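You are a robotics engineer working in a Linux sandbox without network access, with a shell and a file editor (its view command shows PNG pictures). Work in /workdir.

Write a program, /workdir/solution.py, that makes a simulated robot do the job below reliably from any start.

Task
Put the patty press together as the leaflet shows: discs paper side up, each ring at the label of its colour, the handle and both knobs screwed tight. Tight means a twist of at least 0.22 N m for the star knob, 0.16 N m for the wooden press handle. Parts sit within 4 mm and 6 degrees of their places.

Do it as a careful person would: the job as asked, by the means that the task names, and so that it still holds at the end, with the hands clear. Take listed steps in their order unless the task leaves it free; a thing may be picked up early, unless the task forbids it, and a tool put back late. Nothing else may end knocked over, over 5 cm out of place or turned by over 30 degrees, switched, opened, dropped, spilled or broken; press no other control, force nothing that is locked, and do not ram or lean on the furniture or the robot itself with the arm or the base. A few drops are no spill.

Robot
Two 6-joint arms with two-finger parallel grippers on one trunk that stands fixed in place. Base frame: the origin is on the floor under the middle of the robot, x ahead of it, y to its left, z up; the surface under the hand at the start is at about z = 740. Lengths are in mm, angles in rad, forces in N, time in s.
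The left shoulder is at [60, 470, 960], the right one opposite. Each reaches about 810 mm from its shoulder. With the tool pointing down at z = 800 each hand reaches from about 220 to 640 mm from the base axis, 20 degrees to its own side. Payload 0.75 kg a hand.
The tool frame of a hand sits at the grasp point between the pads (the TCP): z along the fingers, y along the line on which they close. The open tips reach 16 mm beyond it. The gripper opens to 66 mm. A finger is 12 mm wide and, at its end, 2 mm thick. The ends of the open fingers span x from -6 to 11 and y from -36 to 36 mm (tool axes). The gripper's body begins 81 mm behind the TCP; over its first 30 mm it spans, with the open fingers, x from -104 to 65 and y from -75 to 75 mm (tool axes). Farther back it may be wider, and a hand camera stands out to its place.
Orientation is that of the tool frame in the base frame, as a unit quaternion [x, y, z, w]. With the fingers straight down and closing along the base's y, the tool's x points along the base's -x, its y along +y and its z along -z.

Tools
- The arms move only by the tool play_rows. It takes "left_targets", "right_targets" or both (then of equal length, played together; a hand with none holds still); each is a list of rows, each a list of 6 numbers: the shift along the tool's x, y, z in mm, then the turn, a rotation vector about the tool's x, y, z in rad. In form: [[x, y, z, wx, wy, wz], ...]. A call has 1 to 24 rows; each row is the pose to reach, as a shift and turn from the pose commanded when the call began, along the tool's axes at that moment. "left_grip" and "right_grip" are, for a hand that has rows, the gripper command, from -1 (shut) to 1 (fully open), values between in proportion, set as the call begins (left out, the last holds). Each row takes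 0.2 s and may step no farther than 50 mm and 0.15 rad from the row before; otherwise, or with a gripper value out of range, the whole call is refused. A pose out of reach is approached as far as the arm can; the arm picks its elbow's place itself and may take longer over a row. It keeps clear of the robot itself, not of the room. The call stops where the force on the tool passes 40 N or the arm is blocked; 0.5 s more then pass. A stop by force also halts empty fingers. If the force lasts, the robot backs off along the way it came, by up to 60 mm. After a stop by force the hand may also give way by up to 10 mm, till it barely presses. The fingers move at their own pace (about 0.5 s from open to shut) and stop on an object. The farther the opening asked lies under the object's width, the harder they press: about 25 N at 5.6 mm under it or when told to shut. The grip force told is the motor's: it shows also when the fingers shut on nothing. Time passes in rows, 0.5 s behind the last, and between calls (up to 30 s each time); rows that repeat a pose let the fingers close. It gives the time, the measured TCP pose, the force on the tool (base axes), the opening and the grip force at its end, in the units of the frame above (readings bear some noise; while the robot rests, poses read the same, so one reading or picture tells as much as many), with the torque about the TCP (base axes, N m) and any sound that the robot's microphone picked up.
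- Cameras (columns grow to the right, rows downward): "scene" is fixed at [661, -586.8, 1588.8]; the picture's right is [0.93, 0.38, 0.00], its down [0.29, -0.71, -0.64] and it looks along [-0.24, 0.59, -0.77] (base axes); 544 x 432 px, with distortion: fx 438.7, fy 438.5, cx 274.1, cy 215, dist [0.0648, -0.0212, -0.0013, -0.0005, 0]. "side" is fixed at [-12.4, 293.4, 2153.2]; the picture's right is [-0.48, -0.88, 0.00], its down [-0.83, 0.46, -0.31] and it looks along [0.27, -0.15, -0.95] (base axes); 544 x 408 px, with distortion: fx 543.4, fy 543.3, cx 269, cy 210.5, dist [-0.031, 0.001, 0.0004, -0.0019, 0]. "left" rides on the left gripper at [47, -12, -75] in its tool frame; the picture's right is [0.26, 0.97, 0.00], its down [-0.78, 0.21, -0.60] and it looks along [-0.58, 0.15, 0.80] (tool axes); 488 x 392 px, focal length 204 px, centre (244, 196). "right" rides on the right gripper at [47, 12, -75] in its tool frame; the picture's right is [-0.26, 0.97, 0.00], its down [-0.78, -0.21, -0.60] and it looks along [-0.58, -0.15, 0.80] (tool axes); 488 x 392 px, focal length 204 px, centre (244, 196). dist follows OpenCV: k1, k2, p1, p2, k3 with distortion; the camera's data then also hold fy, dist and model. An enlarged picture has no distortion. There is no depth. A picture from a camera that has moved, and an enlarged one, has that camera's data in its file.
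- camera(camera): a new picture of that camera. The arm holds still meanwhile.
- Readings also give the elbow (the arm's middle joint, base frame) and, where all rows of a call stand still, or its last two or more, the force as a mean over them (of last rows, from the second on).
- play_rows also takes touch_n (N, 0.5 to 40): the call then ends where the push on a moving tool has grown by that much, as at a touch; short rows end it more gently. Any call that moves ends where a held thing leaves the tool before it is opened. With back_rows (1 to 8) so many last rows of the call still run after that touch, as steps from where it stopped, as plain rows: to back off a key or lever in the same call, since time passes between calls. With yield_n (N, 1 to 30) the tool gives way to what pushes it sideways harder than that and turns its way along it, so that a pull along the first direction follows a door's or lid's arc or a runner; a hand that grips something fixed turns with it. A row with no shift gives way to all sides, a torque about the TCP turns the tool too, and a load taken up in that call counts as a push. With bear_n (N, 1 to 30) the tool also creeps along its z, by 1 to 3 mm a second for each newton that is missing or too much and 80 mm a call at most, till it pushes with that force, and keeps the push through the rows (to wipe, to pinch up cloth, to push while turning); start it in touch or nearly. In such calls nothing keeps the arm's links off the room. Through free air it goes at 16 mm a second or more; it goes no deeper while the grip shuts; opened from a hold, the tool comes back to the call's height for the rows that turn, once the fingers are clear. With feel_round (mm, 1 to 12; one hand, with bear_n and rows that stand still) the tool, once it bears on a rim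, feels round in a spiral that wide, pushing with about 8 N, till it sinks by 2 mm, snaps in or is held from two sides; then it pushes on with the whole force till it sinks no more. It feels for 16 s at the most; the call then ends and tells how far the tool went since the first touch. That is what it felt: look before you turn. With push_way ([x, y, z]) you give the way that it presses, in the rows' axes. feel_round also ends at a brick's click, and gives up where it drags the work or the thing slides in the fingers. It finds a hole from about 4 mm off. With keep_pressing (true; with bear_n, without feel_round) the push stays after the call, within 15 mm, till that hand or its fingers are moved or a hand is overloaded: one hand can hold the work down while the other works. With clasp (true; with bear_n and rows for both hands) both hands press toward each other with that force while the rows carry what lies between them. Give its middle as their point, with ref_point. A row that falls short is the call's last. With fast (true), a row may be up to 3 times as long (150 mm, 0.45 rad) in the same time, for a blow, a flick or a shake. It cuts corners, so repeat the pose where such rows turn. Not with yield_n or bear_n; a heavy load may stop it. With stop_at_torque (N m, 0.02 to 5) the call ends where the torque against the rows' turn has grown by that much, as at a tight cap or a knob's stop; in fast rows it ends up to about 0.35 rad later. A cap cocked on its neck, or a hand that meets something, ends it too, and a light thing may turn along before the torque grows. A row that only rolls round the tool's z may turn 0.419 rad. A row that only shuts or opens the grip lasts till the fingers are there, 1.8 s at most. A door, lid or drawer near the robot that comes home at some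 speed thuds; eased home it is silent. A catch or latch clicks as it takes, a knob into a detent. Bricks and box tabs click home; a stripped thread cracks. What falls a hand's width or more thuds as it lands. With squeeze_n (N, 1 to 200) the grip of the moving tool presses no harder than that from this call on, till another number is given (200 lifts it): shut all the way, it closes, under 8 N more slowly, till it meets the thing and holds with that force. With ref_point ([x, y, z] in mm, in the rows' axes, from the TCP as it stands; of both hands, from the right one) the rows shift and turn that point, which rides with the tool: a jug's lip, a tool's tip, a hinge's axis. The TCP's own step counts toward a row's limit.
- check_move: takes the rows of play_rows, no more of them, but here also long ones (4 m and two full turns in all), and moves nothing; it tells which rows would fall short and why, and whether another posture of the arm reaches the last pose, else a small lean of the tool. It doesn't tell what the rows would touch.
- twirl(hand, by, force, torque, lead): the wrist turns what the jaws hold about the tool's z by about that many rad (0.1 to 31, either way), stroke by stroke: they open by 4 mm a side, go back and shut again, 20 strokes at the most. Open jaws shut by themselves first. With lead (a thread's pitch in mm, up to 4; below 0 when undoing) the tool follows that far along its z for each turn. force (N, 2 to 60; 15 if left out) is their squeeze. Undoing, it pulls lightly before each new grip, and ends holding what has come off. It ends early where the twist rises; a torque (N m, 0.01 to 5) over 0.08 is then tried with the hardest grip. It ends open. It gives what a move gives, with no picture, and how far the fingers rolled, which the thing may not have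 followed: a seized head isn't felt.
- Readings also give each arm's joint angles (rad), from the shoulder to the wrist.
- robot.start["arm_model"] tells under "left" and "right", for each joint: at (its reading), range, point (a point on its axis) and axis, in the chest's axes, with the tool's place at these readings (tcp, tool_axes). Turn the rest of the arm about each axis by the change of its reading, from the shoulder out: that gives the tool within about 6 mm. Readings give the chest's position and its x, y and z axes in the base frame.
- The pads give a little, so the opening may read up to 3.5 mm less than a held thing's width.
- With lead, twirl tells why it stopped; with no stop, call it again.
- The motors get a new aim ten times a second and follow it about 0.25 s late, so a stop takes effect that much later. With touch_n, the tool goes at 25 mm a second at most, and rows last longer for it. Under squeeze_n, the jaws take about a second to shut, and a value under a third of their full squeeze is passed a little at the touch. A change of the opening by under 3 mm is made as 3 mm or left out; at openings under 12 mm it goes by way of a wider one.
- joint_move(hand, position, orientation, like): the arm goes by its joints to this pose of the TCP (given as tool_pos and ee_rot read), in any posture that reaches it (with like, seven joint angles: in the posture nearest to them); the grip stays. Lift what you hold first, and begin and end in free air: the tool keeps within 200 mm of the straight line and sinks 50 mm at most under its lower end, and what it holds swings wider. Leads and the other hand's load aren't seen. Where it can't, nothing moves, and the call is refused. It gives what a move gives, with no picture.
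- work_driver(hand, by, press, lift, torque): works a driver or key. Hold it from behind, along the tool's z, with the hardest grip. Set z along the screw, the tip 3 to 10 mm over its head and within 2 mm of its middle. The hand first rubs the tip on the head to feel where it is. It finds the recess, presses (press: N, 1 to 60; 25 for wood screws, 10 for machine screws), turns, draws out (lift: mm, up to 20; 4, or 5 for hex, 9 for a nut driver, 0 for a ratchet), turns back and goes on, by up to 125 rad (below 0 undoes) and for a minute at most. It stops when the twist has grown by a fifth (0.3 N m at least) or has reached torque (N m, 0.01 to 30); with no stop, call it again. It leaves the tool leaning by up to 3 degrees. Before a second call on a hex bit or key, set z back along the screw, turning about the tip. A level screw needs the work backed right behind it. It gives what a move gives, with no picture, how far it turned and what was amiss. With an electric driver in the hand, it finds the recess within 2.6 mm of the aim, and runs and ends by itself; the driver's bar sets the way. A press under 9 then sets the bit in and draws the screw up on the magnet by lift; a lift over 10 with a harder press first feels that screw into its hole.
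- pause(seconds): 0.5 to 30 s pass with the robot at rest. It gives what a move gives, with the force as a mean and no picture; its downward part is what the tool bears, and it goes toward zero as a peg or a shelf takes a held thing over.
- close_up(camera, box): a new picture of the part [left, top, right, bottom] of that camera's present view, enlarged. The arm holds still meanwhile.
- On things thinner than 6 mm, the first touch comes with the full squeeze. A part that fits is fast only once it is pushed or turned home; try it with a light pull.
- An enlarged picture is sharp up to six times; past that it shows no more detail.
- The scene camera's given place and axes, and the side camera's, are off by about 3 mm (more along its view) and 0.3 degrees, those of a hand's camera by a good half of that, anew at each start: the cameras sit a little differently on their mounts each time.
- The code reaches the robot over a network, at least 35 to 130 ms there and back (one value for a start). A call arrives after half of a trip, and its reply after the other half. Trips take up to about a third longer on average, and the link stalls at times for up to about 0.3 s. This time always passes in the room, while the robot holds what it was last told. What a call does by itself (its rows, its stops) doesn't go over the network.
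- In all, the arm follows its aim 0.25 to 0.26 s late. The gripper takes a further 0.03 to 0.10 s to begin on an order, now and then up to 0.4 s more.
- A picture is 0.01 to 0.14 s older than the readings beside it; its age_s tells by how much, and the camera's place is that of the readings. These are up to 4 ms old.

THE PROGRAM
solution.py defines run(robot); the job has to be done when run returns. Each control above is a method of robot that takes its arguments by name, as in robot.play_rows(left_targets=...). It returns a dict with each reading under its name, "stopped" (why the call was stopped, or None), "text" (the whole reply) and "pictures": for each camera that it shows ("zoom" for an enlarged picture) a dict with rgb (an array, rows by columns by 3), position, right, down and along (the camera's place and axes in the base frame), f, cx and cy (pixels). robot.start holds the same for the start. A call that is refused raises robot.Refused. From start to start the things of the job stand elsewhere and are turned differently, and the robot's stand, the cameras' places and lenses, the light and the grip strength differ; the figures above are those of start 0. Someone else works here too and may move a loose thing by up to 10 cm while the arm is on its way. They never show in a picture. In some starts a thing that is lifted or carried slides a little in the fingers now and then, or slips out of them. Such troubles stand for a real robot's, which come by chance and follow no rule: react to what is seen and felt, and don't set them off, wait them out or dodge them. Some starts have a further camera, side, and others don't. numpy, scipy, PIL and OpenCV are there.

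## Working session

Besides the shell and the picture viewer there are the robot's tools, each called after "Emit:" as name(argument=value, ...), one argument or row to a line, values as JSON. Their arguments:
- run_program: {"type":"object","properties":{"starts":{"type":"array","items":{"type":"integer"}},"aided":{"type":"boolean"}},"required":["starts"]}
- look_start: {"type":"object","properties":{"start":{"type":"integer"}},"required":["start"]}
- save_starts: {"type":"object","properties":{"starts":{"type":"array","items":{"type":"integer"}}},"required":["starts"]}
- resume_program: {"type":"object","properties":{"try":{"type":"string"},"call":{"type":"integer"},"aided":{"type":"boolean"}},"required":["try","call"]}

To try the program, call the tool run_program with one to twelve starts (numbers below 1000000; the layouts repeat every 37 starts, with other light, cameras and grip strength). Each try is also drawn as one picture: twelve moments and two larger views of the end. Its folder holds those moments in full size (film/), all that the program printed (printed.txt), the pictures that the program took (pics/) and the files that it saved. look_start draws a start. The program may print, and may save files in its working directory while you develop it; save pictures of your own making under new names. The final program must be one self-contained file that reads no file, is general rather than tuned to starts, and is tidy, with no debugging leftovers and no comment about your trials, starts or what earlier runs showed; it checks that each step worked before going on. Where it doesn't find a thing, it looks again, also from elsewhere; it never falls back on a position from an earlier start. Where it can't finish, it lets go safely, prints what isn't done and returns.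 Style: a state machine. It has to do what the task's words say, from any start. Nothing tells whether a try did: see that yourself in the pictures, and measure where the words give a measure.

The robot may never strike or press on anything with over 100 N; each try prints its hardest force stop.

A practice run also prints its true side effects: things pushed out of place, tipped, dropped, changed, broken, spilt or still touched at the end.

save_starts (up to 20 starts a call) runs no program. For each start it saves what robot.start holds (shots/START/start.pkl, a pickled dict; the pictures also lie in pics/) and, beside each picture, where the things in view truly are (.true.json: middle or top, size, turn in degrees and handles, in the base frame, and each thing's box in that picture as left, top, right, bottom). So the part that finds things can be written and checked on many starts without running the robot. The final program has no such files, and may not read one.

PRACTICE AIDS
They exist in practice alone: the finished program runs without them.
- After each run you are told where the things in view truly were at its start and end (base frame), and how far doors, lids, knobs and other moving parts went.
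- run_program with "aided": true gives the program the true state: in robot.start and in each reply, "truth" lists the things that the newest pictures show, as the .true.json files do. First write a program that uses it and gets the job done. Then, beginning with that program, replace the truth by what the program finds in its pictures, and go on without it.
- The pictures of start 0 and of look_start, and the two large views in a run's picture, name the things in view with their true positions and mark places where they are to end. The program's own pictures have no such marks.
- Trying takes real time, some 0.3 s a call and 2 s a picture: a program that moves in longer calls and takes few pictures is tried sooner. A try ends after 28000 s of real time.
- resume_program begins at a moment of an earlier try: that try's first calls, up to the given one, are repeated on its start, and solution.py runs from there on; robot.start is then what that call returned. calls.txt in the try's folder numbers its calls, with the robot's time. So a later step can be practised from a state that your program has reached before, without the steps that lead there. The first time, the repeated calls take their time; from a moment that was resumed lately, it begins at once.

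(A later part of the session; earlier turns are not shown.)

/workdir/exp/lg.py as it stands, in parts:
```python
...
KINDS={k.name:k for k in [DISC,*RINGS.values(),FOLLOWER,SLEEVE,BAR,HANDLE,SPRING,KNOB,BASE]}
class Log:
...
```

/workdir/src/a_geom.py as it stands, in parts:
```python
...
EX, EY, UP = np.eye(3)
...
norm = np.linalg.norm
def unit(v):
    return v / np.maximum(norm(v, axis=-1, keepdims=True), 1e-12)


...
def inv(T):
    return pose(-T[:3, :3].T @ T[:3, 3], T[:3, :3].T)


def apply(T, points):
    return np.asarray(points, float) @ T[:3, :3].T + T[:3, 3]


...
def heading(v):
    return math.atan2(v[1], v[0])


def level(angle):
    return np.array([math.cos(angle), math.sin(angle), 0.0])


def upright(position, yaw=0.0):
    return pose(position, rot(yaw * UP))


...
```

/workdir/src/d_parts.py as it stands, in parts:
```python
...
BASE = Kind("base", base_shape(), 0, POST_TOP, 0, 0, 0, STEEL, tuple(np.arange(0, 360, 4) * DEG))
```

```bash
cd /workdir && for s in 0 1 8; do echo == $s; grep -m1 -B7 "TROUBLE the base isn" runs/026_start$s/notes.txt | cut -c1-150; done; echo; grep -B5 "TROUBLE the base isn" runs/026_start1/notes.txt | tail -6| cut -c1-150; echo == 2; grep -m2 -B6 "TROUBLE the sleeve" runs/026_start2/notes.txt | cut -c1-150; echo == 7; grep -A40 -m1 "insert handle" runs/026_start7/notes.txt | grep -v "track_base" | cut -c1-170
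```

```text
== 0
   fit169 see_held handle sup 0.93 n 73 [ 1.1 -0.3  0.5  0.1  0.3 -0.2]
      held [30.2 -0.3 26.5] w 33.8 
[1095] carry handle t=1173 cpu=88
   fit170 see_held handle sup 0.96 n 75 [ 0. -0. -0. -0. -0.  0.]
      held [30.2 -0.3 26.5] w 33.8 
   fit171 track_base base sup 0.94 n 23 [ 0.3 -0.1  0.2  0.   0.  -0.1]
   fit172 track_base base sup 0.98 n 24 [ 0.2  0.   0.1  0.1  0.  -0.1]
   TROUBLE the base isn't seen
== 1
   fit119 see_held sleeve sup 0.91 n 127 [-0.5 -0.1 -0.2 -0.1  0.5  0. ]
      held [20.1 -0.2 33.7] w 20.6 err [-6.9  2.4  0.2] tilt 0
[655] carry sleeve on th t=758 cpu=63
   fit120 see_held sleeve sup 0.89 n 124 [-0.2  0.   0.2 -0.  -0.2  0. ]
      held [19.9 -0.2 33.9] w 20.4 err [-12.4   4.2  -0.2] tilt 1
   fit121 track_base base sup 0.97 n 38 [-4.4  0.3 -0.7 -0.1  0.6  0.1]
   fit122 track_base base sup 0.97 n 38 [-4.1  0.1 -0.4 -0.2  0.4  0.1]
   TROUBLE the base isn't seen
== 8
   fit148 see_held bar sup 0.98 n 207 [ 0.2 -0.3 -0.4 -0.8 -0.2  0.3]
      held [ 3.6 -0.3 17.7] w 33.5 err [-4.4  1.6 -1.1] tilt 0
[935] carry bar t=1019 cpu=90
   fit149 see_held bar sup 0.97 n 204 [ 0.1  0.  -0.1  0.1 -0.  -0. ]
      held [ 3.7 -0.3 17.6] w 33.5 err [-4.6  3.7 -0.8] tilt 1
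   fit150 track_base base sup 1.00 n 31 [-0.2  0.5  0.1  0.1  0.   0. ]
   fit151 track_base base sup 1.00 n 31 [-0.2  0.9  0.1  0.  -0.   0.1]
   TROUBLE the base isn't seen

[1279] carry handle t=1461 cpu=107
   fit195 see_held handle sup 0.94 n 74 [ 0. -0. -0.  0.  0. -0.]
      held [24.1  0.1 32.5] w 33.8 
   fit196 track_base base sup 0.94 n 23 [-0.2 -0.3  0.5  0.1 -0.   0.1]
   fit197 track_base base sup 0.94 n 23 [-0.2 -0.4  0.5  0.1 -0.   0.2]
   TROUBLE the base isn't seen
== 2
[998] grasp sleeve on th t=1211 cpu=105
      come_down_to 4 calls [-1.  -0.3 -1.4 -0.1  0.2  0.2]
   fit157 locate sleeve sup 0.80 n 137 [-0.5  0.3 -0.5 -0.1 -0.   0. ]
      at [ 416.  -275.5  739.9] [238.2 -80.6 -14.1] err [-3.   0.5 -0.1] tilt 0
      lower 8 calls [-0.5  0.7  0.5 -0.   0.  -0. ] [238.9 -80.   18.5] 0.8 0.8 0.5 0.5 0.4 0.5 0.9 0.9 
   fit158 see_held sleeve sup 0.56 n 76 [ 0.5  0.   0.1 -0.3 -0.1 -0. ]
   TROUBLE the sleeve has shifted in the fingers
--
[1043] grasp sleeve on th t=1254 cpu=107
      come_down_to 4 calls [-1.3  0.3 -1.1  0.   0.4 -0. ]
   fit160 locate sleeve sup 0.79 n 136 [-0.6  0.2 -0.7 -0.1 -0.1  0.1]
      at [ 417.4 -275.1  739.9] [237.6 -79.3 -14.1] err [-2.7 -0.  -0.1] tilt 0
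      lower 7 calls [ 0.7  0.6 -0.1  0.4 -0.2  0.1] [238.3 -80.   19.1] 1.4 0.2 0.2 0.6 0.9 0.6 1.0 
   fit161 see_held sleeve sup 0.53 n 71 [-0.   0.  -0.2 -0.3 -0.1 -0. ]
   TROUBLE the sleeve has shifted in the fingers
== 7
[1073] insert handle t=1080 cpu=89
      come_down_to 4 calls [ 0.9 -1.5 -0.9 -0.3 -0.4 -0.3]
   fit176 see_held handle sup 0.85 n 19 [-0.  0. -0. -0. -0. -0.]
      held [-20.4  -0.3  32.9] w 33.8 
      base err [ 3.  -1.9  0. ] tilt 0 | held 
      lower 7 calls [-0.7 -0.2 -0.3  0.1  0.5 -0.3] [-0.2  0.7 66.3] 0.5 0.9 1.6 1.1 1.5 1.3 0.7 
      circle 2 calls -40 [ 0.9  0.5 65.2] F [-4.8 -9.7 -1. ] Mz 0.06 w 33.8
[1096] screw handle t=1100 cpu=89
      base err [ 3.1 -1.7  0. ] tilt 0 
   fit179 locate handle sup 0.93 n 82 [ 0.5  1.1 -3.3 -0.2 -0.1 -0.1]
      at [456.7 -11.9 817. ] [-0.4  0.3 63. ] 
      come_down_to 5 calls [ 0.4 -0.7 -1.1 -0.   0.  -0.1]
      lower 3 calls [-0.1  0.3  0.6  0.1 -0.1 -0.3] [ 0.3  0.1 96.4] 0.6 0.1 0.3 
      circle 2 calls -90 [-0.3 -0.3 95.4] F [ -7.  -10.8  -2.5] Mz 0.06 w 33.4
      base err [ 3.3 -1.5  0. ] tilt 0 
   fit181 locate handle sup 0.89 n 92 [0.1 0.1 0.4 0.4 0.1 0. ]
      at [456.7 -12.  816.8] [-0.6  0.4 62.8] 
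      circle 2 calls 89 [  0.6   1.3 102.4] F [-5.  -4.2 -0.7] Mz 0.04 w 54.4
      lower 3 calls [-0.7  0.4  0.2  0.1  0.3  0.1] [ 0.4  0.7 96.7] 1.3 0.8 
      circle 2 calls -90 [-0.4  0.2 95.5] F [ 6.9 10.   3.8] Mz 0.07 w 33.4
      base err [ 3.3 -1.7  0. ] tilt 0 
   fit183 locate handle sup 0.89 n 92 [-0.1 -0.2  0.1  0.   0.  -0. ]
      at [456.6 -12.2 816.6] [-0.6  0.3 62.6] 
      circle 2 calls 89 [ -0.2  -1.  102.7] F [5.4 6.2 0. ] Mz -0.06 w 53.4
      lower 4 calls [-0.6  0.5  0.1 -0.1  0.5  0. ] [ 0.5  0.6 96.5] 0.9 0.8 0.8 
      circle 2 calls -90 [-0.1  0.2 94.7] F [-6.5 -8.9 -2.1] Mz 0.08 w 33.4
      base err [ 3.2 -1.8  0. ] tilt 0 
   fit185 locate handle sup 0.87 n 91 [ 0.1 -0.9 -0.3 -0.1 -0.  -0.3]
      at [456.7 -12.8 816.3] [-0.1  0.4 62.3] 
      circle 2 calls 89 [  1.    0.3 101.6] F [-9.1 -6.9 -2. ] Mz 0.06 w 54.6
      lower 4 calls [-0.6  0.3  0.9 -0.   0.2  0.2] [ 0.3  0.6 95.4] 0.6 0.5 0.6 
      circle 2 calls -90 [ 0.5  0.8 94.8] F [ -7.6 -11.1  -2.4] Mz 0.01 w 33.4
      base err [ 3.3 -2.1  0. ] tilt 0 
   fit187 locate handle sup 0.88 n 92 [ 0.1 -0.7 -0.3 -0.   0.1 -0. ]
      at [456.8 -13.3 816. ] [ 0.2  0.4 62. ] 
```

```bash
cd /workdir && awk '/insert handle/{f=1} f' runs/026_start7/notes.txt | grep "  at \|circle 2 calls -\|circle [3-9] calls -\|STOP\|TROUBLE\|SOUND" | awk 'NR<=100' | paste - - | awk '{$1=$1};1' | cut -c1-150 | sed -n '8,50p'; ./py exp/lg.py 026_start0 171 026_start1 121 026_start8 150 026_start2 158 026_start7 176 181
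```

```text
circle 2 calls -90 [-0.1 -0.6 93.5] F [-5.8 -9.9 -2.9] Mz -0.03 w 33.4 at [456.2 -13.7 814.6] [ 0.5 0. 60.6]
circle 2 calls -90 [ 0.3 -0.2 93.1] F [-4.1 -5. -2.1] Mz 0.09 w 33.4 at [456.3 -13.7 814.4] [ 0.5 0.1 60.4]
circle 3 calls -90 [ 0.2 0.1 91.1] F [ -6.4 -10.3 -2.9] Mz -0.04 w 33.1 at [456.2 -13.7 814. ] [ 0.6 0.1 60. ]
circle 3 calls -90 [ 0.1 0.5 90.5] F [-3.1 -4.2 -1.9] Mz -0.03 w 33.0 at [456.2 -13.7 813.6] [ 0.5 -0. 59.6]
circle 3 calls -90 [ 0.3 0.6 92.7] F [-7.1 -9.9 -3.5] Mz -0.02 w 33.4 at [456.3 -13.7 813.4] [ 0.5 0. 59.4]
circle 3 calls -90 [-0.1 0.5 93.1] F [ 7.9 13.5 3. ] Mz 0.04 w 33.8 at [456.4 -13.7 813. ] [ 0.5 0.2 59. ]
circle 3 calls -90 [ 0.5 0.3 92.9] F [ -5.8 -10. -3.7] Mz 0.05 w 33.8 at [456.5 -13.8 812.9] [ 0.5 0.1 58.9]
circle 3 calls -90 [ 0.2 0.6 91.9] F [ -7.3 -11.1 -3.6] Mz -0.01 w 33.4 at [456.3 -13.8 812.4] [ 0.5 0.1 58.4]
circle 3 calls -90 [-0. 0.1 90.8] F [-7.2 -8.8 -3. ] Mz -0.01 w 33.4 at [456.3 -13.7 812.1] [ 0.4 0.1 58.1]
circle 3 calls -90 [ 0. 0.4 91. ] F [ -6.8 -10.9 -3.3] Mz -0.07 w 33.4 at [456.3 -13.5 811.7] [ 0.2 0.2 57.7]
circle 3 calls -90 [-0.2 -1.4 88.1] F [ 8.3 12.2 1. ] Mz 0.02 w 32.8 at [455.9 -13.6 811.4] [ 0.3 -0. 57.4]
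circle 3 calls -90 [-0.2 -1. 89. ] F [ -6.1 -10.4 0.9] Mz -0.03 w 32.6 at [455.7 -13.5 811.4] [ 0.3 -0.2 57.4]
circle 3 calls -90 [-0.2 -0.1 88.5] F [ -7.1 -10.7 -2.4] Mz -0.02 w 32.6 at [456.7 -13.3 811.7] [ 0.2 0.5 57.7]
circle 3 calls -90 [-0.1 -0.1 88.3] F [-4.7 -8. -1.8] Mz 0.02 w 32.5 at [457.5 -13.1 811.8] [ 0.1 1.2 57.8]
circle 3 calls -90 [-0.1 -1.3 86.6] F [-4.5 -7.6 -3. ] Mz -0.06 w 32.3 at [456.2 -13.6 811.3] [ 0.3 0.4 57.3]
circle 3 calls -90 [-0.3 -0.2 88.7] F [-5.6 -8.1 -3.1] Mz -0.08 w 32.8 at [456.7 -13.5 811.5] [ 0.3 0.7 57.5]
circle 3 calls -90 [-0. 0.6 87.4] F [-3.3 -5.3 -0.2] Mz -0.04 w 32.6 at [456.3 -13.6 811.4] [ 0.3 0.4 57.4]
circle 3 calls -90 [-0. 1.1 87.7] F [-5. -8.3 -2.2] Mz -0.06 w 32.3 at [455.7 -13.7 811.3] [ 0.3 -0. 57.3]
circle 3 calls -90 [-0. -1.5 86.7] F [-5.4 -8.6 -3.3] Mz -0.07 w 32.5 at [456.8 -13.3 811.6] [ 0.2 0.8 57.6]
circle 3 calls -90 [-0. -0.4 88. ] F [-4.6 -6.1 -1.8] Mz -0.04 w 32.5 at [455.9 -13.7 811.4] [ 0.3 0.1 57.4]
circle 3 calls -90 [-0.3 0. 87.8] F [-5.1 -7.2 -1.1] Mz -0.04 w 32.5 at [455.6 -13.6 811.2] [ 0.3 -0. 57.2]
circle 3 calls -90 [-0. -0.7 88.8] F [-5.7 -9.4 -3.3] Mz -0.03 w 32.6 at [456.7 -13.5 811.7] [ 0.2 0.6 57.7]
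circle 3 calls -90 [ 0.1 -2. 85.6] F [-4. -6.4 -0.1] Mz -0.06 w 32.3 at [456.5 -13.6 811.4] [ 0.3 0.4 57.4]
circle 3 calls -90 [-0.1 1.8 87.7] F [-2.9 -4.4 -2.4] Mz -0.04 w 32.3 at [456. -13.7 811.2] [ 0.4 0.2 57.2]
circle 3 calls -90 [-0.1 0.7 87.9] F [-2.5 -4.3 -2.3] Mz -0.04 w 32.3 at [456.7 -13.6 811.7] [ 0.3 0.6 57.7]
circle 3 calls -90 [ 0.1 -1.7 88.7] F [-6.5 -8.5 -3.8] Mz -0.02 w 32.8 at [457.1 -13.4 811.4] [ 0.3 1. 57.4]
circle 3 calls -90 [ 0.1 0.5 88.5] F [ 2. 3.7 -0.2] Mz -0.00 w 32.5 at [456.8 -13.5 811.5] [ 0.3 0.8 57.5]
circle 3 calls -90 [ 0. -1.7 87.8] F [ -6.6 -10.6 -2.7] Mz -0.06 w 32.8 at [456.5 -13.6 811.3] [ 0.3 0.6 57.3]
circle 3 calls -90 [-0.3 1.8 87.8] F [7.6 9. 0.1] Mz -0.08 w 32.6 at [456.3 -13.5 811.2] [ 0.3 0.5 57.2]
circle 3 calls -90 [-0. 0. 88.3] F [-5.6 -9.8 -3.9] Mz 0.02 w 33.0 at [456.6 -13.4 811.5] [ 0.2 0.7 57.5]
circle 3 calls -90 [-0. -1.6 85.5] F [-5.1 -8.9 0.4] Mz 0.04 w 32.2 at [456.9 -13.5 811.5] [ 0.2 0.9 57.5]
circle 3 calls -90 [ 0.2 -0.4 87.2] F [-5.4 -7.7 -2.7] Mz -0.05 w 32.5 at [457.2 -13.5 811.5] [ 0.2 1.1 57.5]
circle 3 calls -90 [-0.2 3.4 89. ] F [ 6.5 11.4 -0.2] Mz -0.07 w 32.6 at [457. -13.5 811.5] [ 0.1 1.1 57.5]
circle 3 calls -90 [-0.4 0.2 87.7] F [6.3 9.3 1.2] Mz -0.12 w 32.5 at [457.3 -13.5 811.6] [ 0.1 1.3 57.6]
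circle 3 calls -90 [-0. -1.1 87.6] F [ -7.1 -10.8 -2.3] Mz -0.08 w 32.6 at [456.1 -13.9 811.1] [ 0.3 0.5 57.1]
circle 3 calls -90 [-0.4 0.8 85.7] F [-5.2 -8.7 -2. ] Mz 0.03 w 32.2 at [455.6 -14. 811. ] [ 0.5 0.1 57. ]
circle 3 calls -90 [-0.3 -0.2 86.3] F [-5.5 -7.7 -3.8] Mz 0.02 w 32.3 at [456.5 -13.6 811.3] [ 0.3 0.6 57.3]
circle 3 calls -90 [ 0.1 -0.5 88.3] F [-4.9 -8.1 -3.4] Mz -0.05 w 32.6 at [455.8 -13.8 811.2] [ 0.3 0.2 57.2]
circle 3 calls -90 [-0.2 -0.8 85.8] F [-2.4 -3.1 0.3] Mz -0.05 w 32.3 at [457.2 -13.4 811.6] [ 0.1 1.1 57.6]
circle 3 calls -90 [ 0. -0.8 87.1] F [-6.7 -9.5 -2.5] Mz -0.06 w 32.5 at [456.4 -13.8 811.3] [ 0.3 0.7 57.3]
circle 3 calls -90 [-0.2 -0.7 86.8] F [ 0.3 0.5 -1.9] Mz 0.00 w 32.3 at [456.7 -13.7 811.3] [ 0.3 0.8 57.3]
circle 3 calls -90 [-0.5 2.3 87.5] F [3.3 4.4 0.6] Mz -0.04 w 32.3 at [457.4 -13.5 811.6] [ 0.1 1.3 57.6]
circle 3 calls -90 [-0.1 0.6 88.6] F [ -6.9 -10.1 -3.2] Mz -0.04 w 32.6 at [456.2 -13.9 811.1] [ 0.3 0.6 57.1]
```

View /workdir/tmp/m.png

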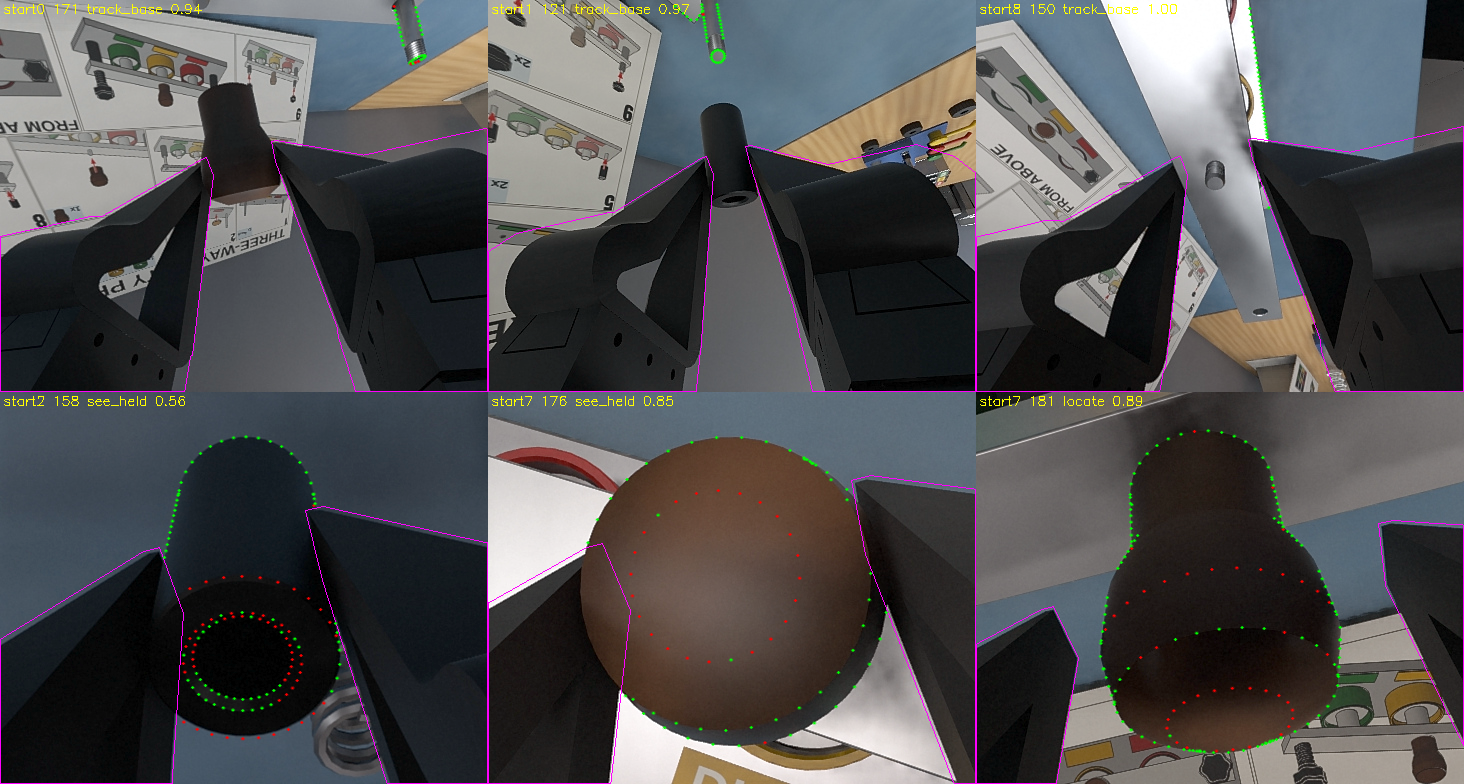

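```bash
cd /workdir && grep -A22 -m1 "grasp bar" runs/026_start0/notes.txt | cut -c1-170; grep -A16 "insert bar" runs/026_start0/notes.txt | tail -14 | cut -c1-170;  grep -A9 "insert bar" runs/026_start[17]/notes.txt | grep "lower\|come_down"| cut -c1-190; grep "found" runs/026_start3/notes.txt; grep "^\[" runs/026_start3/notes.txt | tail -4
```

```text
[933] grasp bar t=1019 cpu=80
      come_down_to 5 calls [-1.2 -0.8 -1.4 -0.1  0.4 -0.1]
   fit152 locate bar sup 0.97 n 215 [-0.   0.4 -1.9  0.3  0.2  0.2]
      at [328.8   2.3 739.7] [ -25.  -155.2  -14.3] err [-0.2  0.3 -0.3] tilt 0
      lower 13 calls [ 0.2 -1.  -0.7 -0.  -0.2  0.1] [ -26.  -155.4   -5.4] 0.8 0.6 1.7 1.7 1.3 0.5 1.2 2.4 1.3 1.1 1.1 1.0 
   fit153 see_held bar sup 0.99 n 213 [-0.9 -0.3 -0.1 -0.6 -0.2  0.2]
      held [ 6.2 -0.3 18.6] w 33.8 err [-0.1  1.   0.3] tilt 1
[958] carry bar t=1042 cpu=81
   fit154 see_held bar sup 0.99 n 212 [ 0.2 -0.1 -0.4  0.6  0.  -0.3]
      held [ 6.4 -0.4 18.3] w 33.8 err [-0.8 -0.8 -0. ] tilt 1
   fit155 track_base base sup 1.00 n 135 [-0.2  1.6 -0.1  0.2  0.  -0.1]
      base err [-0.4 -2.9  0. ] tilt 0 | held err [-0.7 -0.7  1.1] tilt 1
[962] insert bar t=1047 cpu=81
      come_down_to 4 calls [ 0.4  0.4  3.1  0.3 -0.4 -0.1]
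   fit156 see_held bar sup 0.98 n 211 [-0.   0.   0.2  0.1 -0.1 -0. ]
      held [ 6.4 -0.4 18.4] w 33.8 err [-0.9 -0.6  0.8] tilt 0
   fit157 track_base base sup 1.00 n 272 [-0.6  0.7 -1.   0.2  0.1  0. ]
      base err [-0.5 -3.   0. ] tilt 0 | held err [-0.6 -1.1  1.8] tilt 0
      lower 2 calls [ 0.8 -0.7 -0.6  0.3 -0.1 -0.1] [-0.8 -0.7 95.6] 1.4 1.1 
      lower 1 calls [ -0.3  -1.2 -46.6   0.1   0.1   0.4] [-1.2  0.4 92.6]  
   TROUBLE the hand is held up
[977] recover bar t=1059 cpu=81
   STOP 979 stopped in row 5 (right hand): the force on the tool passed its limit at 40 N (the readings are from after the stop); the commanded pose is now the measured o
      held [ 6.4 -0.3 18.2] w 33.8 err [-0.4 -1.1  1.3] tilt 1
   fit164 track_base base sup 1.00 n 274 [-0.3  1.2 -0.6  0.2  0.  -0. ]
      base err [-0.6 -3.1  0. ] tilt 0 | held err [-0.3 -1.9  1.8] tilt 1
      lower 5 calls [ 0.1 -0.3 -0.5  0.1 -0.2  0. ] [-0.3 -0.  95.5] 1.7 0.9 0.5 0.3 0.3 
      lower 10 calls [-0.4 -3.1 -1.  -0.5  0.1 -0.1] [-3.   0.7 47. ]  
[1066] verify bar t=1144 cpu=84
   fit165 track_base base sup 0.98 n 213 [ 0.1 -0.   0.9 -0.1 -0.  -0. ]
      base err [-0.5 -2.9  0. ] tilt 0 
   fit166 locate bar sup 0.96 n 247 [-0.3  2.6 -1.8  0.1  1.4 -0.3]
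      at [485.2  -6.8 798.4] [-2.3 -0.1 44.4] err [-0.5 -0.8 -1.6] tilt 0
[1068] choose bar t=1144 cpu=85
   plan right 53 1.2 4.0 [ 436.  -264.4  756.3] None
[1068] approach handle t=1144 cpu=85
   fit167 track_base base sup 1.00 n 129 [-0.  -0.7  0.3  0.   0.1 -0.2]
runs/026_start1/notes.txt-      come_down_to 5 calls [ 0.7  0.4  3.2  0.4 -0.4  0. ]
runs/026_start1/notes.txt-      lower 7 calls [ 0.8 -1.   0.8 -0.1 -0.2 -0.1] [-1.1 -0.7 94.2] 1.1 0.9 0.9 0.9 1.1 1.3 1.3 
runs/026_start1/notes.txt-      lower 5 calls [ 0.6 -1.1  0.1 -0.  -0.1 -0.1] [-1.1 -0.5 45.9]  
runs/026_start7/notes.txt-      come_down_to 4 calls [ 2.   0.5  4.   0.4 -0.5  0.1]
runs/026_start7/notes.txt-      lower 6 calls [ 1.2 -0.9  0.3 -0.1 -0.1 -0.2] [-0.9 -1.2 94.7] 0.2 0.9 1.0 0.7 0.5 1.5 
runs/026_start7/notes.txt-      lower 10 calls [-0.1 -2.8 -0.9 -0.8 -0.   0. ] [-2.8  0.1 46.9]  
   found [('spring', 390, -116), ('bar', 437, 47), ('knob', 437, -162), ('knob', 444, -231), ('sleeve', 617, -258), ('yellow ring', 563, 266), ('sleeve', 563, -284), ('follower', 627, 377), ('spring', 709, 114), ('spring', 661, -249), ('follower', 778, 324), ('handle', 571, -199), ('disc', 442, 281), ('disc', 421, 370), ('green ring', 536, 363), ('red ring', 614, 462), ('disc', 420, 456), ('follower', 714, 414)] missing []
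[747] verify follower at  t=766 cpu=63
[749] choose follower at  t=766 cpu=63
[749] search follower at  t=766 cpu=63
[813] finish follower at  t=905 cpu=112
```

```bash
cd /workdir && cat > exp/t43.py <<'E'
from lg import *
import glob,collections
np.set_printoptions(precision=2,suppress=True)
E=collections.defaultdict(list); V=collections.defaultdict(list)
def truth(e,kind,m):
    c=[t for t in (e['truth'] or []) if all(w in t['name'].split() for w in kind.name.split())]
    return min(c,key=lambda t:norm(np.array(t['centre'])-m))['centre'] if c else None
for r in sys.argv[1:]:
  for d in sorted(glob.glob('runs/'+r+'*')):
    L=Log(d[5:]); F=L.fits
    for a,b in zip(F,F[1:]):
        if a['by']=='see_held' and b['by']=='track_base' and len(b['pics'])==2 and b['support']>.7:
            e=L.pics[a['pics'][0][0]]; kind=KINDS[a['kind']]
            cam=b['pics'][1][1]; held=cam@inv(a['pics'][0][1])@a['T']; base=b['T']
            mh=apply(held,(0,0,kind.height/2)); mb=apply(base,(0,-8,43))
            th,tb=truth(e,kind,mh),truth(e,BASE,mb)
            if th is None or tb is None: continue
            tbd=[t for t in e['truth'] if 'base' in t['name']][0]
            err=apply(inv(base),mh)-(0,-8,43)-(np.array(th)-tb)@upright((0,0,0),heading(e['base'][:,0]))[:3,:3]
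            err=e['base'][:3,:3]@err
            v=held[:3,3]-cam[:3,3]; u=level(heading(v)); E[kind.name.split()[-1]].append([err@u,err@np.cross(UP,u),err[2],math.degrees(math.acos(-unit(v)[2]))])
        if a['by']=='track_base' and b['by']=='locate' and L.pics[b['pics'][0][0]]['tag'].startswith('verify'):
            kind=KINDS[b['kind']]; v=b['T'][:3,3]-b['pics'][0][1][:3,3]; u=level(heading(v)); err=b['T'][:3,3]-b['prior'][0][:3,3]
            V[kind.name.split()[-1]].append([err@u,err@np.cross(UP,u),err[2],math.degrees(math.acos(-unit(v)[2]))])
for D in (E,V):
    for k,v in D.items(): v=np.array(v); print(k,len(v),v.mean(0),v.std(0))
    print()
v=np.array(E['disc']); print(v[np.argsort(v[:,3])][::2])
E
./py exp/t43.py 022 026
```

```text
disc 55 [-0.7   0.03  0.71 43.45] [ 0.63  0.57  0.52 20.26]
ring 31 [ 0.02 -0.18 -0.01 34.83] [ 0.5   0.5   0.38 16.37]
follower 21 [-0.38 -0.2   1.17  9.91] [0.46 0.54 0.35 5.09]
sleeve 11 [ 0.77  0.35  0.09 36.58] [ 0.67  0.76  0.59 10.19]
bar 4 [ 1.76  0.07  1.09 43.22] [0.31 0.17 1.15 5.36]

disc 35 [-0.05  0.16  1.08 30.4 ] [ 0.51  0.41  0.4  16.89]
ring 28 [-0.27 -0.04 -0.38 25.03] [ 0.75  0.65  0.18 12.97]
follower 20 [0.46 0.73 1.78 6.51] [1.14 0.87 0.21 3.44]
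sleeve 11 [ 0.52 -0.    0.08 27.25] [0.71 0.38 0.34 9.46]
bar 3 [ 2.11  0.32 -1.94 29.27] [0.78 0.29 0.65 5.5 ]

[[-0.05 -1.19  1.52  6.95]
 [-0.16  0.66  1.46  7.13]
 [-0.69 -1.28  1.01  7.62]
 [-0.17 -0.26  1.38  7.86]
 [-0.5  -0.29  1.44  8.29]
 [ 0.32  0.37  0.78  9.07]
 [-0.31  0.86  1.25 13.85]
 [-0.13  0.12  1.16 41.62]
 [-0.45  0.4   1.06 46.77]
 [-1.78  0.3   1.01 47.37]
 [-1.3   1.14  1.36 47.72]
 [-0.09  0.17  0.42 48.03]
 [ 0.1   0.31  0.42 48.08]
 [-1.11  0.3   0.98 48.4 ]
 [-0.93  0.04  0.68 51.1 ]
 [-0.7   0.21  0.82 54.39]
 [-1.91 -0.14  0.97 58.49]
 [-0.3  -0.31 -0.01 58.78]
 [-1.74 -0.13  1.05 59.19]
 [-0.64 -0.7   0.84 59.23]
 [-0.55 -0.12  0.49 59.44]
 [-1.08 -0.19 -0.29 59.52]
 [ 0.14 -0.2   0.88 59.72]
 [-1.02  0.23 -0.07 59.98]
 [-1.3  -0.17 -0.31 60.29]
 [-0.3   0.44  0.59 60.32]
 [-1.04 -0.28 -0.03 60.57]
 [-0.93  0.45 -0.26 60.82]]
```

```bash
cd /workdir && ls && wc -l src/*.py && cat mk && cat exp/spy.py && cat sub.py
```

```text
__pycache__
brief
dev.py
exp
mk
mkexp
pics
py
runs
shots
solution.py
src
start0
sub.py
tmp
tools_montage.py
  111 src/a_geom.py
  100 src/b_shapes.py
  172 src/c_fit.py
  174 src/d_parts.py
   56 src/e_kin.py
  305 src/f_hand.py
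  125 src/g_find.py
  249 src/h_world.py
  237 src/i_plan.py
  371 src/j_job.py
 1900 total
#!/bin/bash
# mk            -> final file;  mk spy [extra files] -> with logging;  mk resume RUN CALL [extra files]
cd /workdir; cat src/[a-y]_*.py > solution.py
if [ "$1" = spy ]; then shift; cat exp/spy.py "$@" >> solution.py; fi
if [ "$1" = resume ]; then cat exp/spy.py "${@:4}" >> solution.py
python3 - "$2" "$3" >> solution.py <<'P'
import pickle,sys
L=pickle.load(open('runs/'+sys.argv[1]+'/log.pkl','rb')); n=int(sys.argv[2])
print('RESUME=pickle.loads(%r)'%pickle.dumps((L['snaps'][n],{k:v for k,v in L['start'].items() if k!='truth'},n)))
P
fi
python3 -m py_compile solution.py


# ===== development only =====
import pickle, time, traceback, sys
np.set_printoptions(precision=1, suppress=True, linewidth=200)
PICS=[]; NOTES=open('notes.txt','w'); FITS=[]
def note(*a):
    print(*a,file=NOTES,flush=True)
class Spy:
    def __init__(s,robot): s.robot=robot; s.start=robot.start; s.Refused=robot.Refused; s.truth=robot.start.get('truth'); s.hands={}; s.tag=''; s.n=0; s.clock=0
    def __getattr__(s,name):
        f=getattr(s.robot,name)
        def call(**kw):
            if time.time()-T0>CAP: raise Cap()
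            s.n+=1; r=f(**kw); s.clock=r.get('clock',s.clock)
            if name in('camera','close_up'):
                s.truth=r.get('truth'); h=s.hands.get(kw['camera']); d=dict(list(r['pictures'].values())[0]); d['rgb']=cv2.imencode('.jpg',d['rgb'],[1,97,cv2.IMWRITE_JPEG_SAMPLING_FACTOR,cv2.IMWRITE_JPEG_SAMPLING_FACTOR_444])[1]
                PICS.append(dict(n=s.n,tag=s.tag,cam=kw['camera'],data=d,truth=s.truth,**(dict(T=h.T,q=h.q,mount=h.mount,width=h.width,base=h.calibration.base) if h else {})))
            else:
                if r.get('stopped'): note('   STOP',s.n,r['stopped'])
                for l in r['text'].split('\n'):
                    if 'ound' in l or 'heard' in l: note('   SOUND',s.n,l[-200:])
            return r
        return call
_picture=Hand.picture
def picture(s,data):
    p=_picture(s,data); p.index=len(PICS)-1; return p
Hand.picture=picture
MOVES=[]
_send=Hand.send
def send(s,commands,width=None,**o):
    m=dict(n=SPY.n,side=s.side,c0=s.command,q0=s.q,commands=np.array(commands),tag=SPY.tag,by=sys._getframe(1).f_code.co_name,by2=sys._getframe(2).f_code.co_name,load=JOB.held is not None and JOB.thing.kind.name); MOVES.append(m)
    try: _send(s,commands,width,**o)
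    finally: m.update(q=s.q,F=s.force,M=s.torque,width=s.width,clock=SPY.clock)
Hand.send=send
_anchor=Hand.anchor
def anchor(s,command):
    m=dict(n=SPY.n,side=s.side,c0=s.command,q0=s.q,commands=np.array([command]),tag=SPY.tag,by='anchor',by2=sys._getframe(2).f_code.co_name,sense=s.sense.copy()); MOVES.append(m)
    try: _anchor(s,command)
    finally: m.update(q=s.q,F=s.force,M=s.torque,width=s.width,clock=SPY.clock)
Hand.anchor=anchor
CAP=3600; T0=time.time()
class Cap(Exception): pass
KINDS=[DISC,*RINGS.values(),FOLLOWER,SLEEVE,BAR,HANDLE,SPRING,KNOB,BASE]
def true_of(kind,T):
    c=[t for t in (SPY.truth or []) if all(w in t['name'].split() for w in kind.name.split())]
    m=apply(T,(0,-8,43) if kind is BASE else (0,0,kind.height/2))
    if not c: return ''
    t=min(c,key=lambda t:norm(np.array(t['centre'])-m)); return 'err %s tilt %s'%(m-t['centre'],t['tilt'])
_search=search
def search(pictures,shape,prior,starts=(),others=(),reach=12.0):
    f=_search(pictures,shape,prior,starts,others,reach); k=[k for k in KINDS if k.shape is shape][0]
    names=[([q.name for q in KINDS if q.shape is o[0]][0],o[1],o[2]) for o in others]
    FITS.append(dict(pics=[(p.index,p.place.copy()) for p in pictures],kind=k.name,prior=(prior.T,prior.spread),T=f.T,others=names,support=f.support,starts=list(starts),reach=reach,by=sys._getframe(1).f_code.co_name))
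    note('   fit%d'%(len(FITS)-1),sys._getframe(1).f_code.co_name,k.name,'sup %.2f n %d'%(f.support,f.count),change(prior.T,f.T)*[1,1,1,57,57,57]); return f
def wrapm(cls,name,after):
    f=getattr(cls,name)
    def g(s,*a,**k):
        r=f(s,*a,**k); after(s,r,*a,**k); return r
    setattr(cls,name,g)
def rel(T): return apply(inv(JOB.calibration.base),T[:3,3])
wrapm(Job,'locate',lambda s,r,kind,*a,**k:note('      at',r[:3,3],rel(r),true_of(kind,r)))
wrapm(Job,'see_held',lambda s,r,*a,**k:note('      held',s.held[:3,3],'w',s.hand.width,true_of(s.thing.kind,s.hand.T@s.held)))
wrapm(Job,'see_base',lambda s,r,*a,**k:note('      base',true_of(BASE,s.calibration.base),'' if s.held is None else '| held '+true_of(s.thing.kind,s.hand.T@s.held)))
MM=[1,1,1,57,57,57]
def counted(name,fmt):
    f=getattr(Hand,name)
    def g(s,*a,**k):
        n=SPY.n; r=f(s,*a,**k); note('      '+name,SPY.n-n,'calls',*fmt(s,r,*a,**k)); return r
    setattr(Hand,name,g)
counted('come_down_to',lambda s,r,T:(change(s.T,T)*MM,))
STEPS=[]
wrapm(Hand,'steer',lambda s,r,T,p,*a:STEPS.append(s.miss(T,p)))
counted('lower',lambda s,r,T,p,*a,**k:(s.miss(T,p)*MM,rel(s.T@pose(p)),'' if k.get('guided') else ' '.join('%.1f'%norm(m[:2]) for m in STEPS),STEPS.clear() or ''))
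counted('circle',lambda s,r,T,p,a,*b,**k:('%d'%(a/DEG),rel(s.T@pose(p)),'F',s.force,'Mz %.2f w %.1f'%(s.torque@s.T[:3,2],s.width)))
wrapm(Job,'choose',lambda s,r:r is State.APPROACH and note('   plan',s.move.pick.hand.side,s.move.pick.lean,'%.1f %.1f'%(s.move.pick.cost,s.move.put.cost),s.thing.middle,None if s.move.spot is None else s.move.spot[:3,3]))
wrapm(Job,'survey',lambda s,r:note('   found',[(t.kind.name,*t.middle[:2].astype(int).tolist()) for t in s.world.things],'missing',[k.name for k in s.world.missing()]))
def dump(job):
    w=job.world; idx=lambda l,x:None if x is None else l.index(x)
    way=lambda y:y and (y.hand.side,y.lean,y.tool,y.cost)
    return dict(cal=(job.calibration.x,job.calibration.P),hands=[{k:v for k,v in vars(h).items() if k not in('robot','calibration','link','reply')} for h in job.hands],hand=job.hands.index(job.hand),
      things=[(t.kind.name,t.T,t.merit) for t in w.things],slots=[{k:v for k,v in vars(s).items() if k in('filled','tight','tries')} for s in w.slots],slot=idx(w.slots,job.slot),leaflet=w.leaflet.T,outline=w.ground.outline,held=job.held,
      thing=job.thing and (job.thing.kind.name,job.thing.T,w.things.index(job.thing) if job.thing in w.things else None),move=job.move and (way(job.move.pick),way(job.move.put),job.move.spot,job.move.cost))
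def restore(job,d):
    w=job.world; K={k.name:k for k in KINDS}; H={h.side:h for h in job.hands}; job.calibration.x,job.calibration.P=d['cal']
    for h,v in zip(job.hands,d['hands']): vars(h).update(v)
    job.hand=job.hands[d['hand']]; w.things=[Thing(K[n],T,m) for n,T,m in d['things']]; w.has_base=True; w.leaflet.T=d['leaflet']; w.ground.outline=d['outline']; job.held=d['held']
    for s,v in zip(w.slots,d['slots']): vars(s).update(v)
    job.slot=None if d['slot'] is None else w.slots[d['slot']]
    if d['thing']: job.thing=Thing(K[d['thing'][0]],d['thing'][1]) if d['thing'][2] is None else w.things[d['thing'][2]]
    if d['move']: job.move=Move(*[y and Way(H[y[0]],*y[1:]) for y in d['move'][:2]],*d['move'][2:])
SNAPS={}
def wrap_state(name):
    f=getattr(Job,name)
    def g(s):
        SPY.tag=name+' '+(s.slot.name[:12] if s.slot else ''); note('[%d] %s'%(SPY.n,SPY.tag),'t=%.0f cpu=%.0f real=%.0f'%(SPY.clock,time.process_time(),time.time()-T0))
        SNAPS.setdefault(SPY.n,pickle.dumps((name,dump(s))))
        if STOP(s,name): return State.END
        try: return f(s)
        except Trouble as e: note('   TROUBLE',e); raise
    setattr(Job,name,g)
for st in State:
    if st is not State.END: wrap_state(st.name.lower())
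STOP=lambda job,name:False
RESUME=None
def run(robot):
    global SPY,JOB
    SPY=Spy(robot)
    if RESUME: SPY.start=dict(robot.start,**RESUME[1]); SPY.n=RESUME[2]
    JOB=job=Job(SPY); SPY.hands={h.side:h for h in job.hands}
    try:
        if RESUME:
            name,d=pickle.loads(RESUME[0]); restore(job,d); Job.survey=lambda s:State[name.upper()]
        job.run()
    except Cap: print('CAP')
    except Exception: note(traceback.format_exc()); print(traceback.format_exc()[-600:])
    finally:
        pickle.dump(dict(pics=PICS,fits=FITS,snaps=SNAPS,moves=MOVES,start={k:v for k,v in SPY.start.items() if k not in('pictures','text')}),open('log.pkl','wb'))
        print('calls',SPY.n,'cpu %.0f'%time.process_time(),'done',sum(s.done for s in job.world.slots))
def sub(f,a,b):
    f=f if f.endswith('.py') else f+'.py'
    s=open('/workdir/src/'+f).read(); assert s.count(a)==1,(f,a[:60],s.count(a)); open('/workdir/src/'+f,'w').write(s.replace(a,b))
def cut(f,a,b,new):
    f=f if f.endswith('.py') else f+'.py'
    s=open('/workdir/src/'+f).read(); assert s.count(a)==1,(f,a[:60],s.count(a)); i=s.index(a); j=len(s) if b is None else s.index(b,i+1); open('/workdir/src/'+f,'w').write(s[:i]+new+s[j:])
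```

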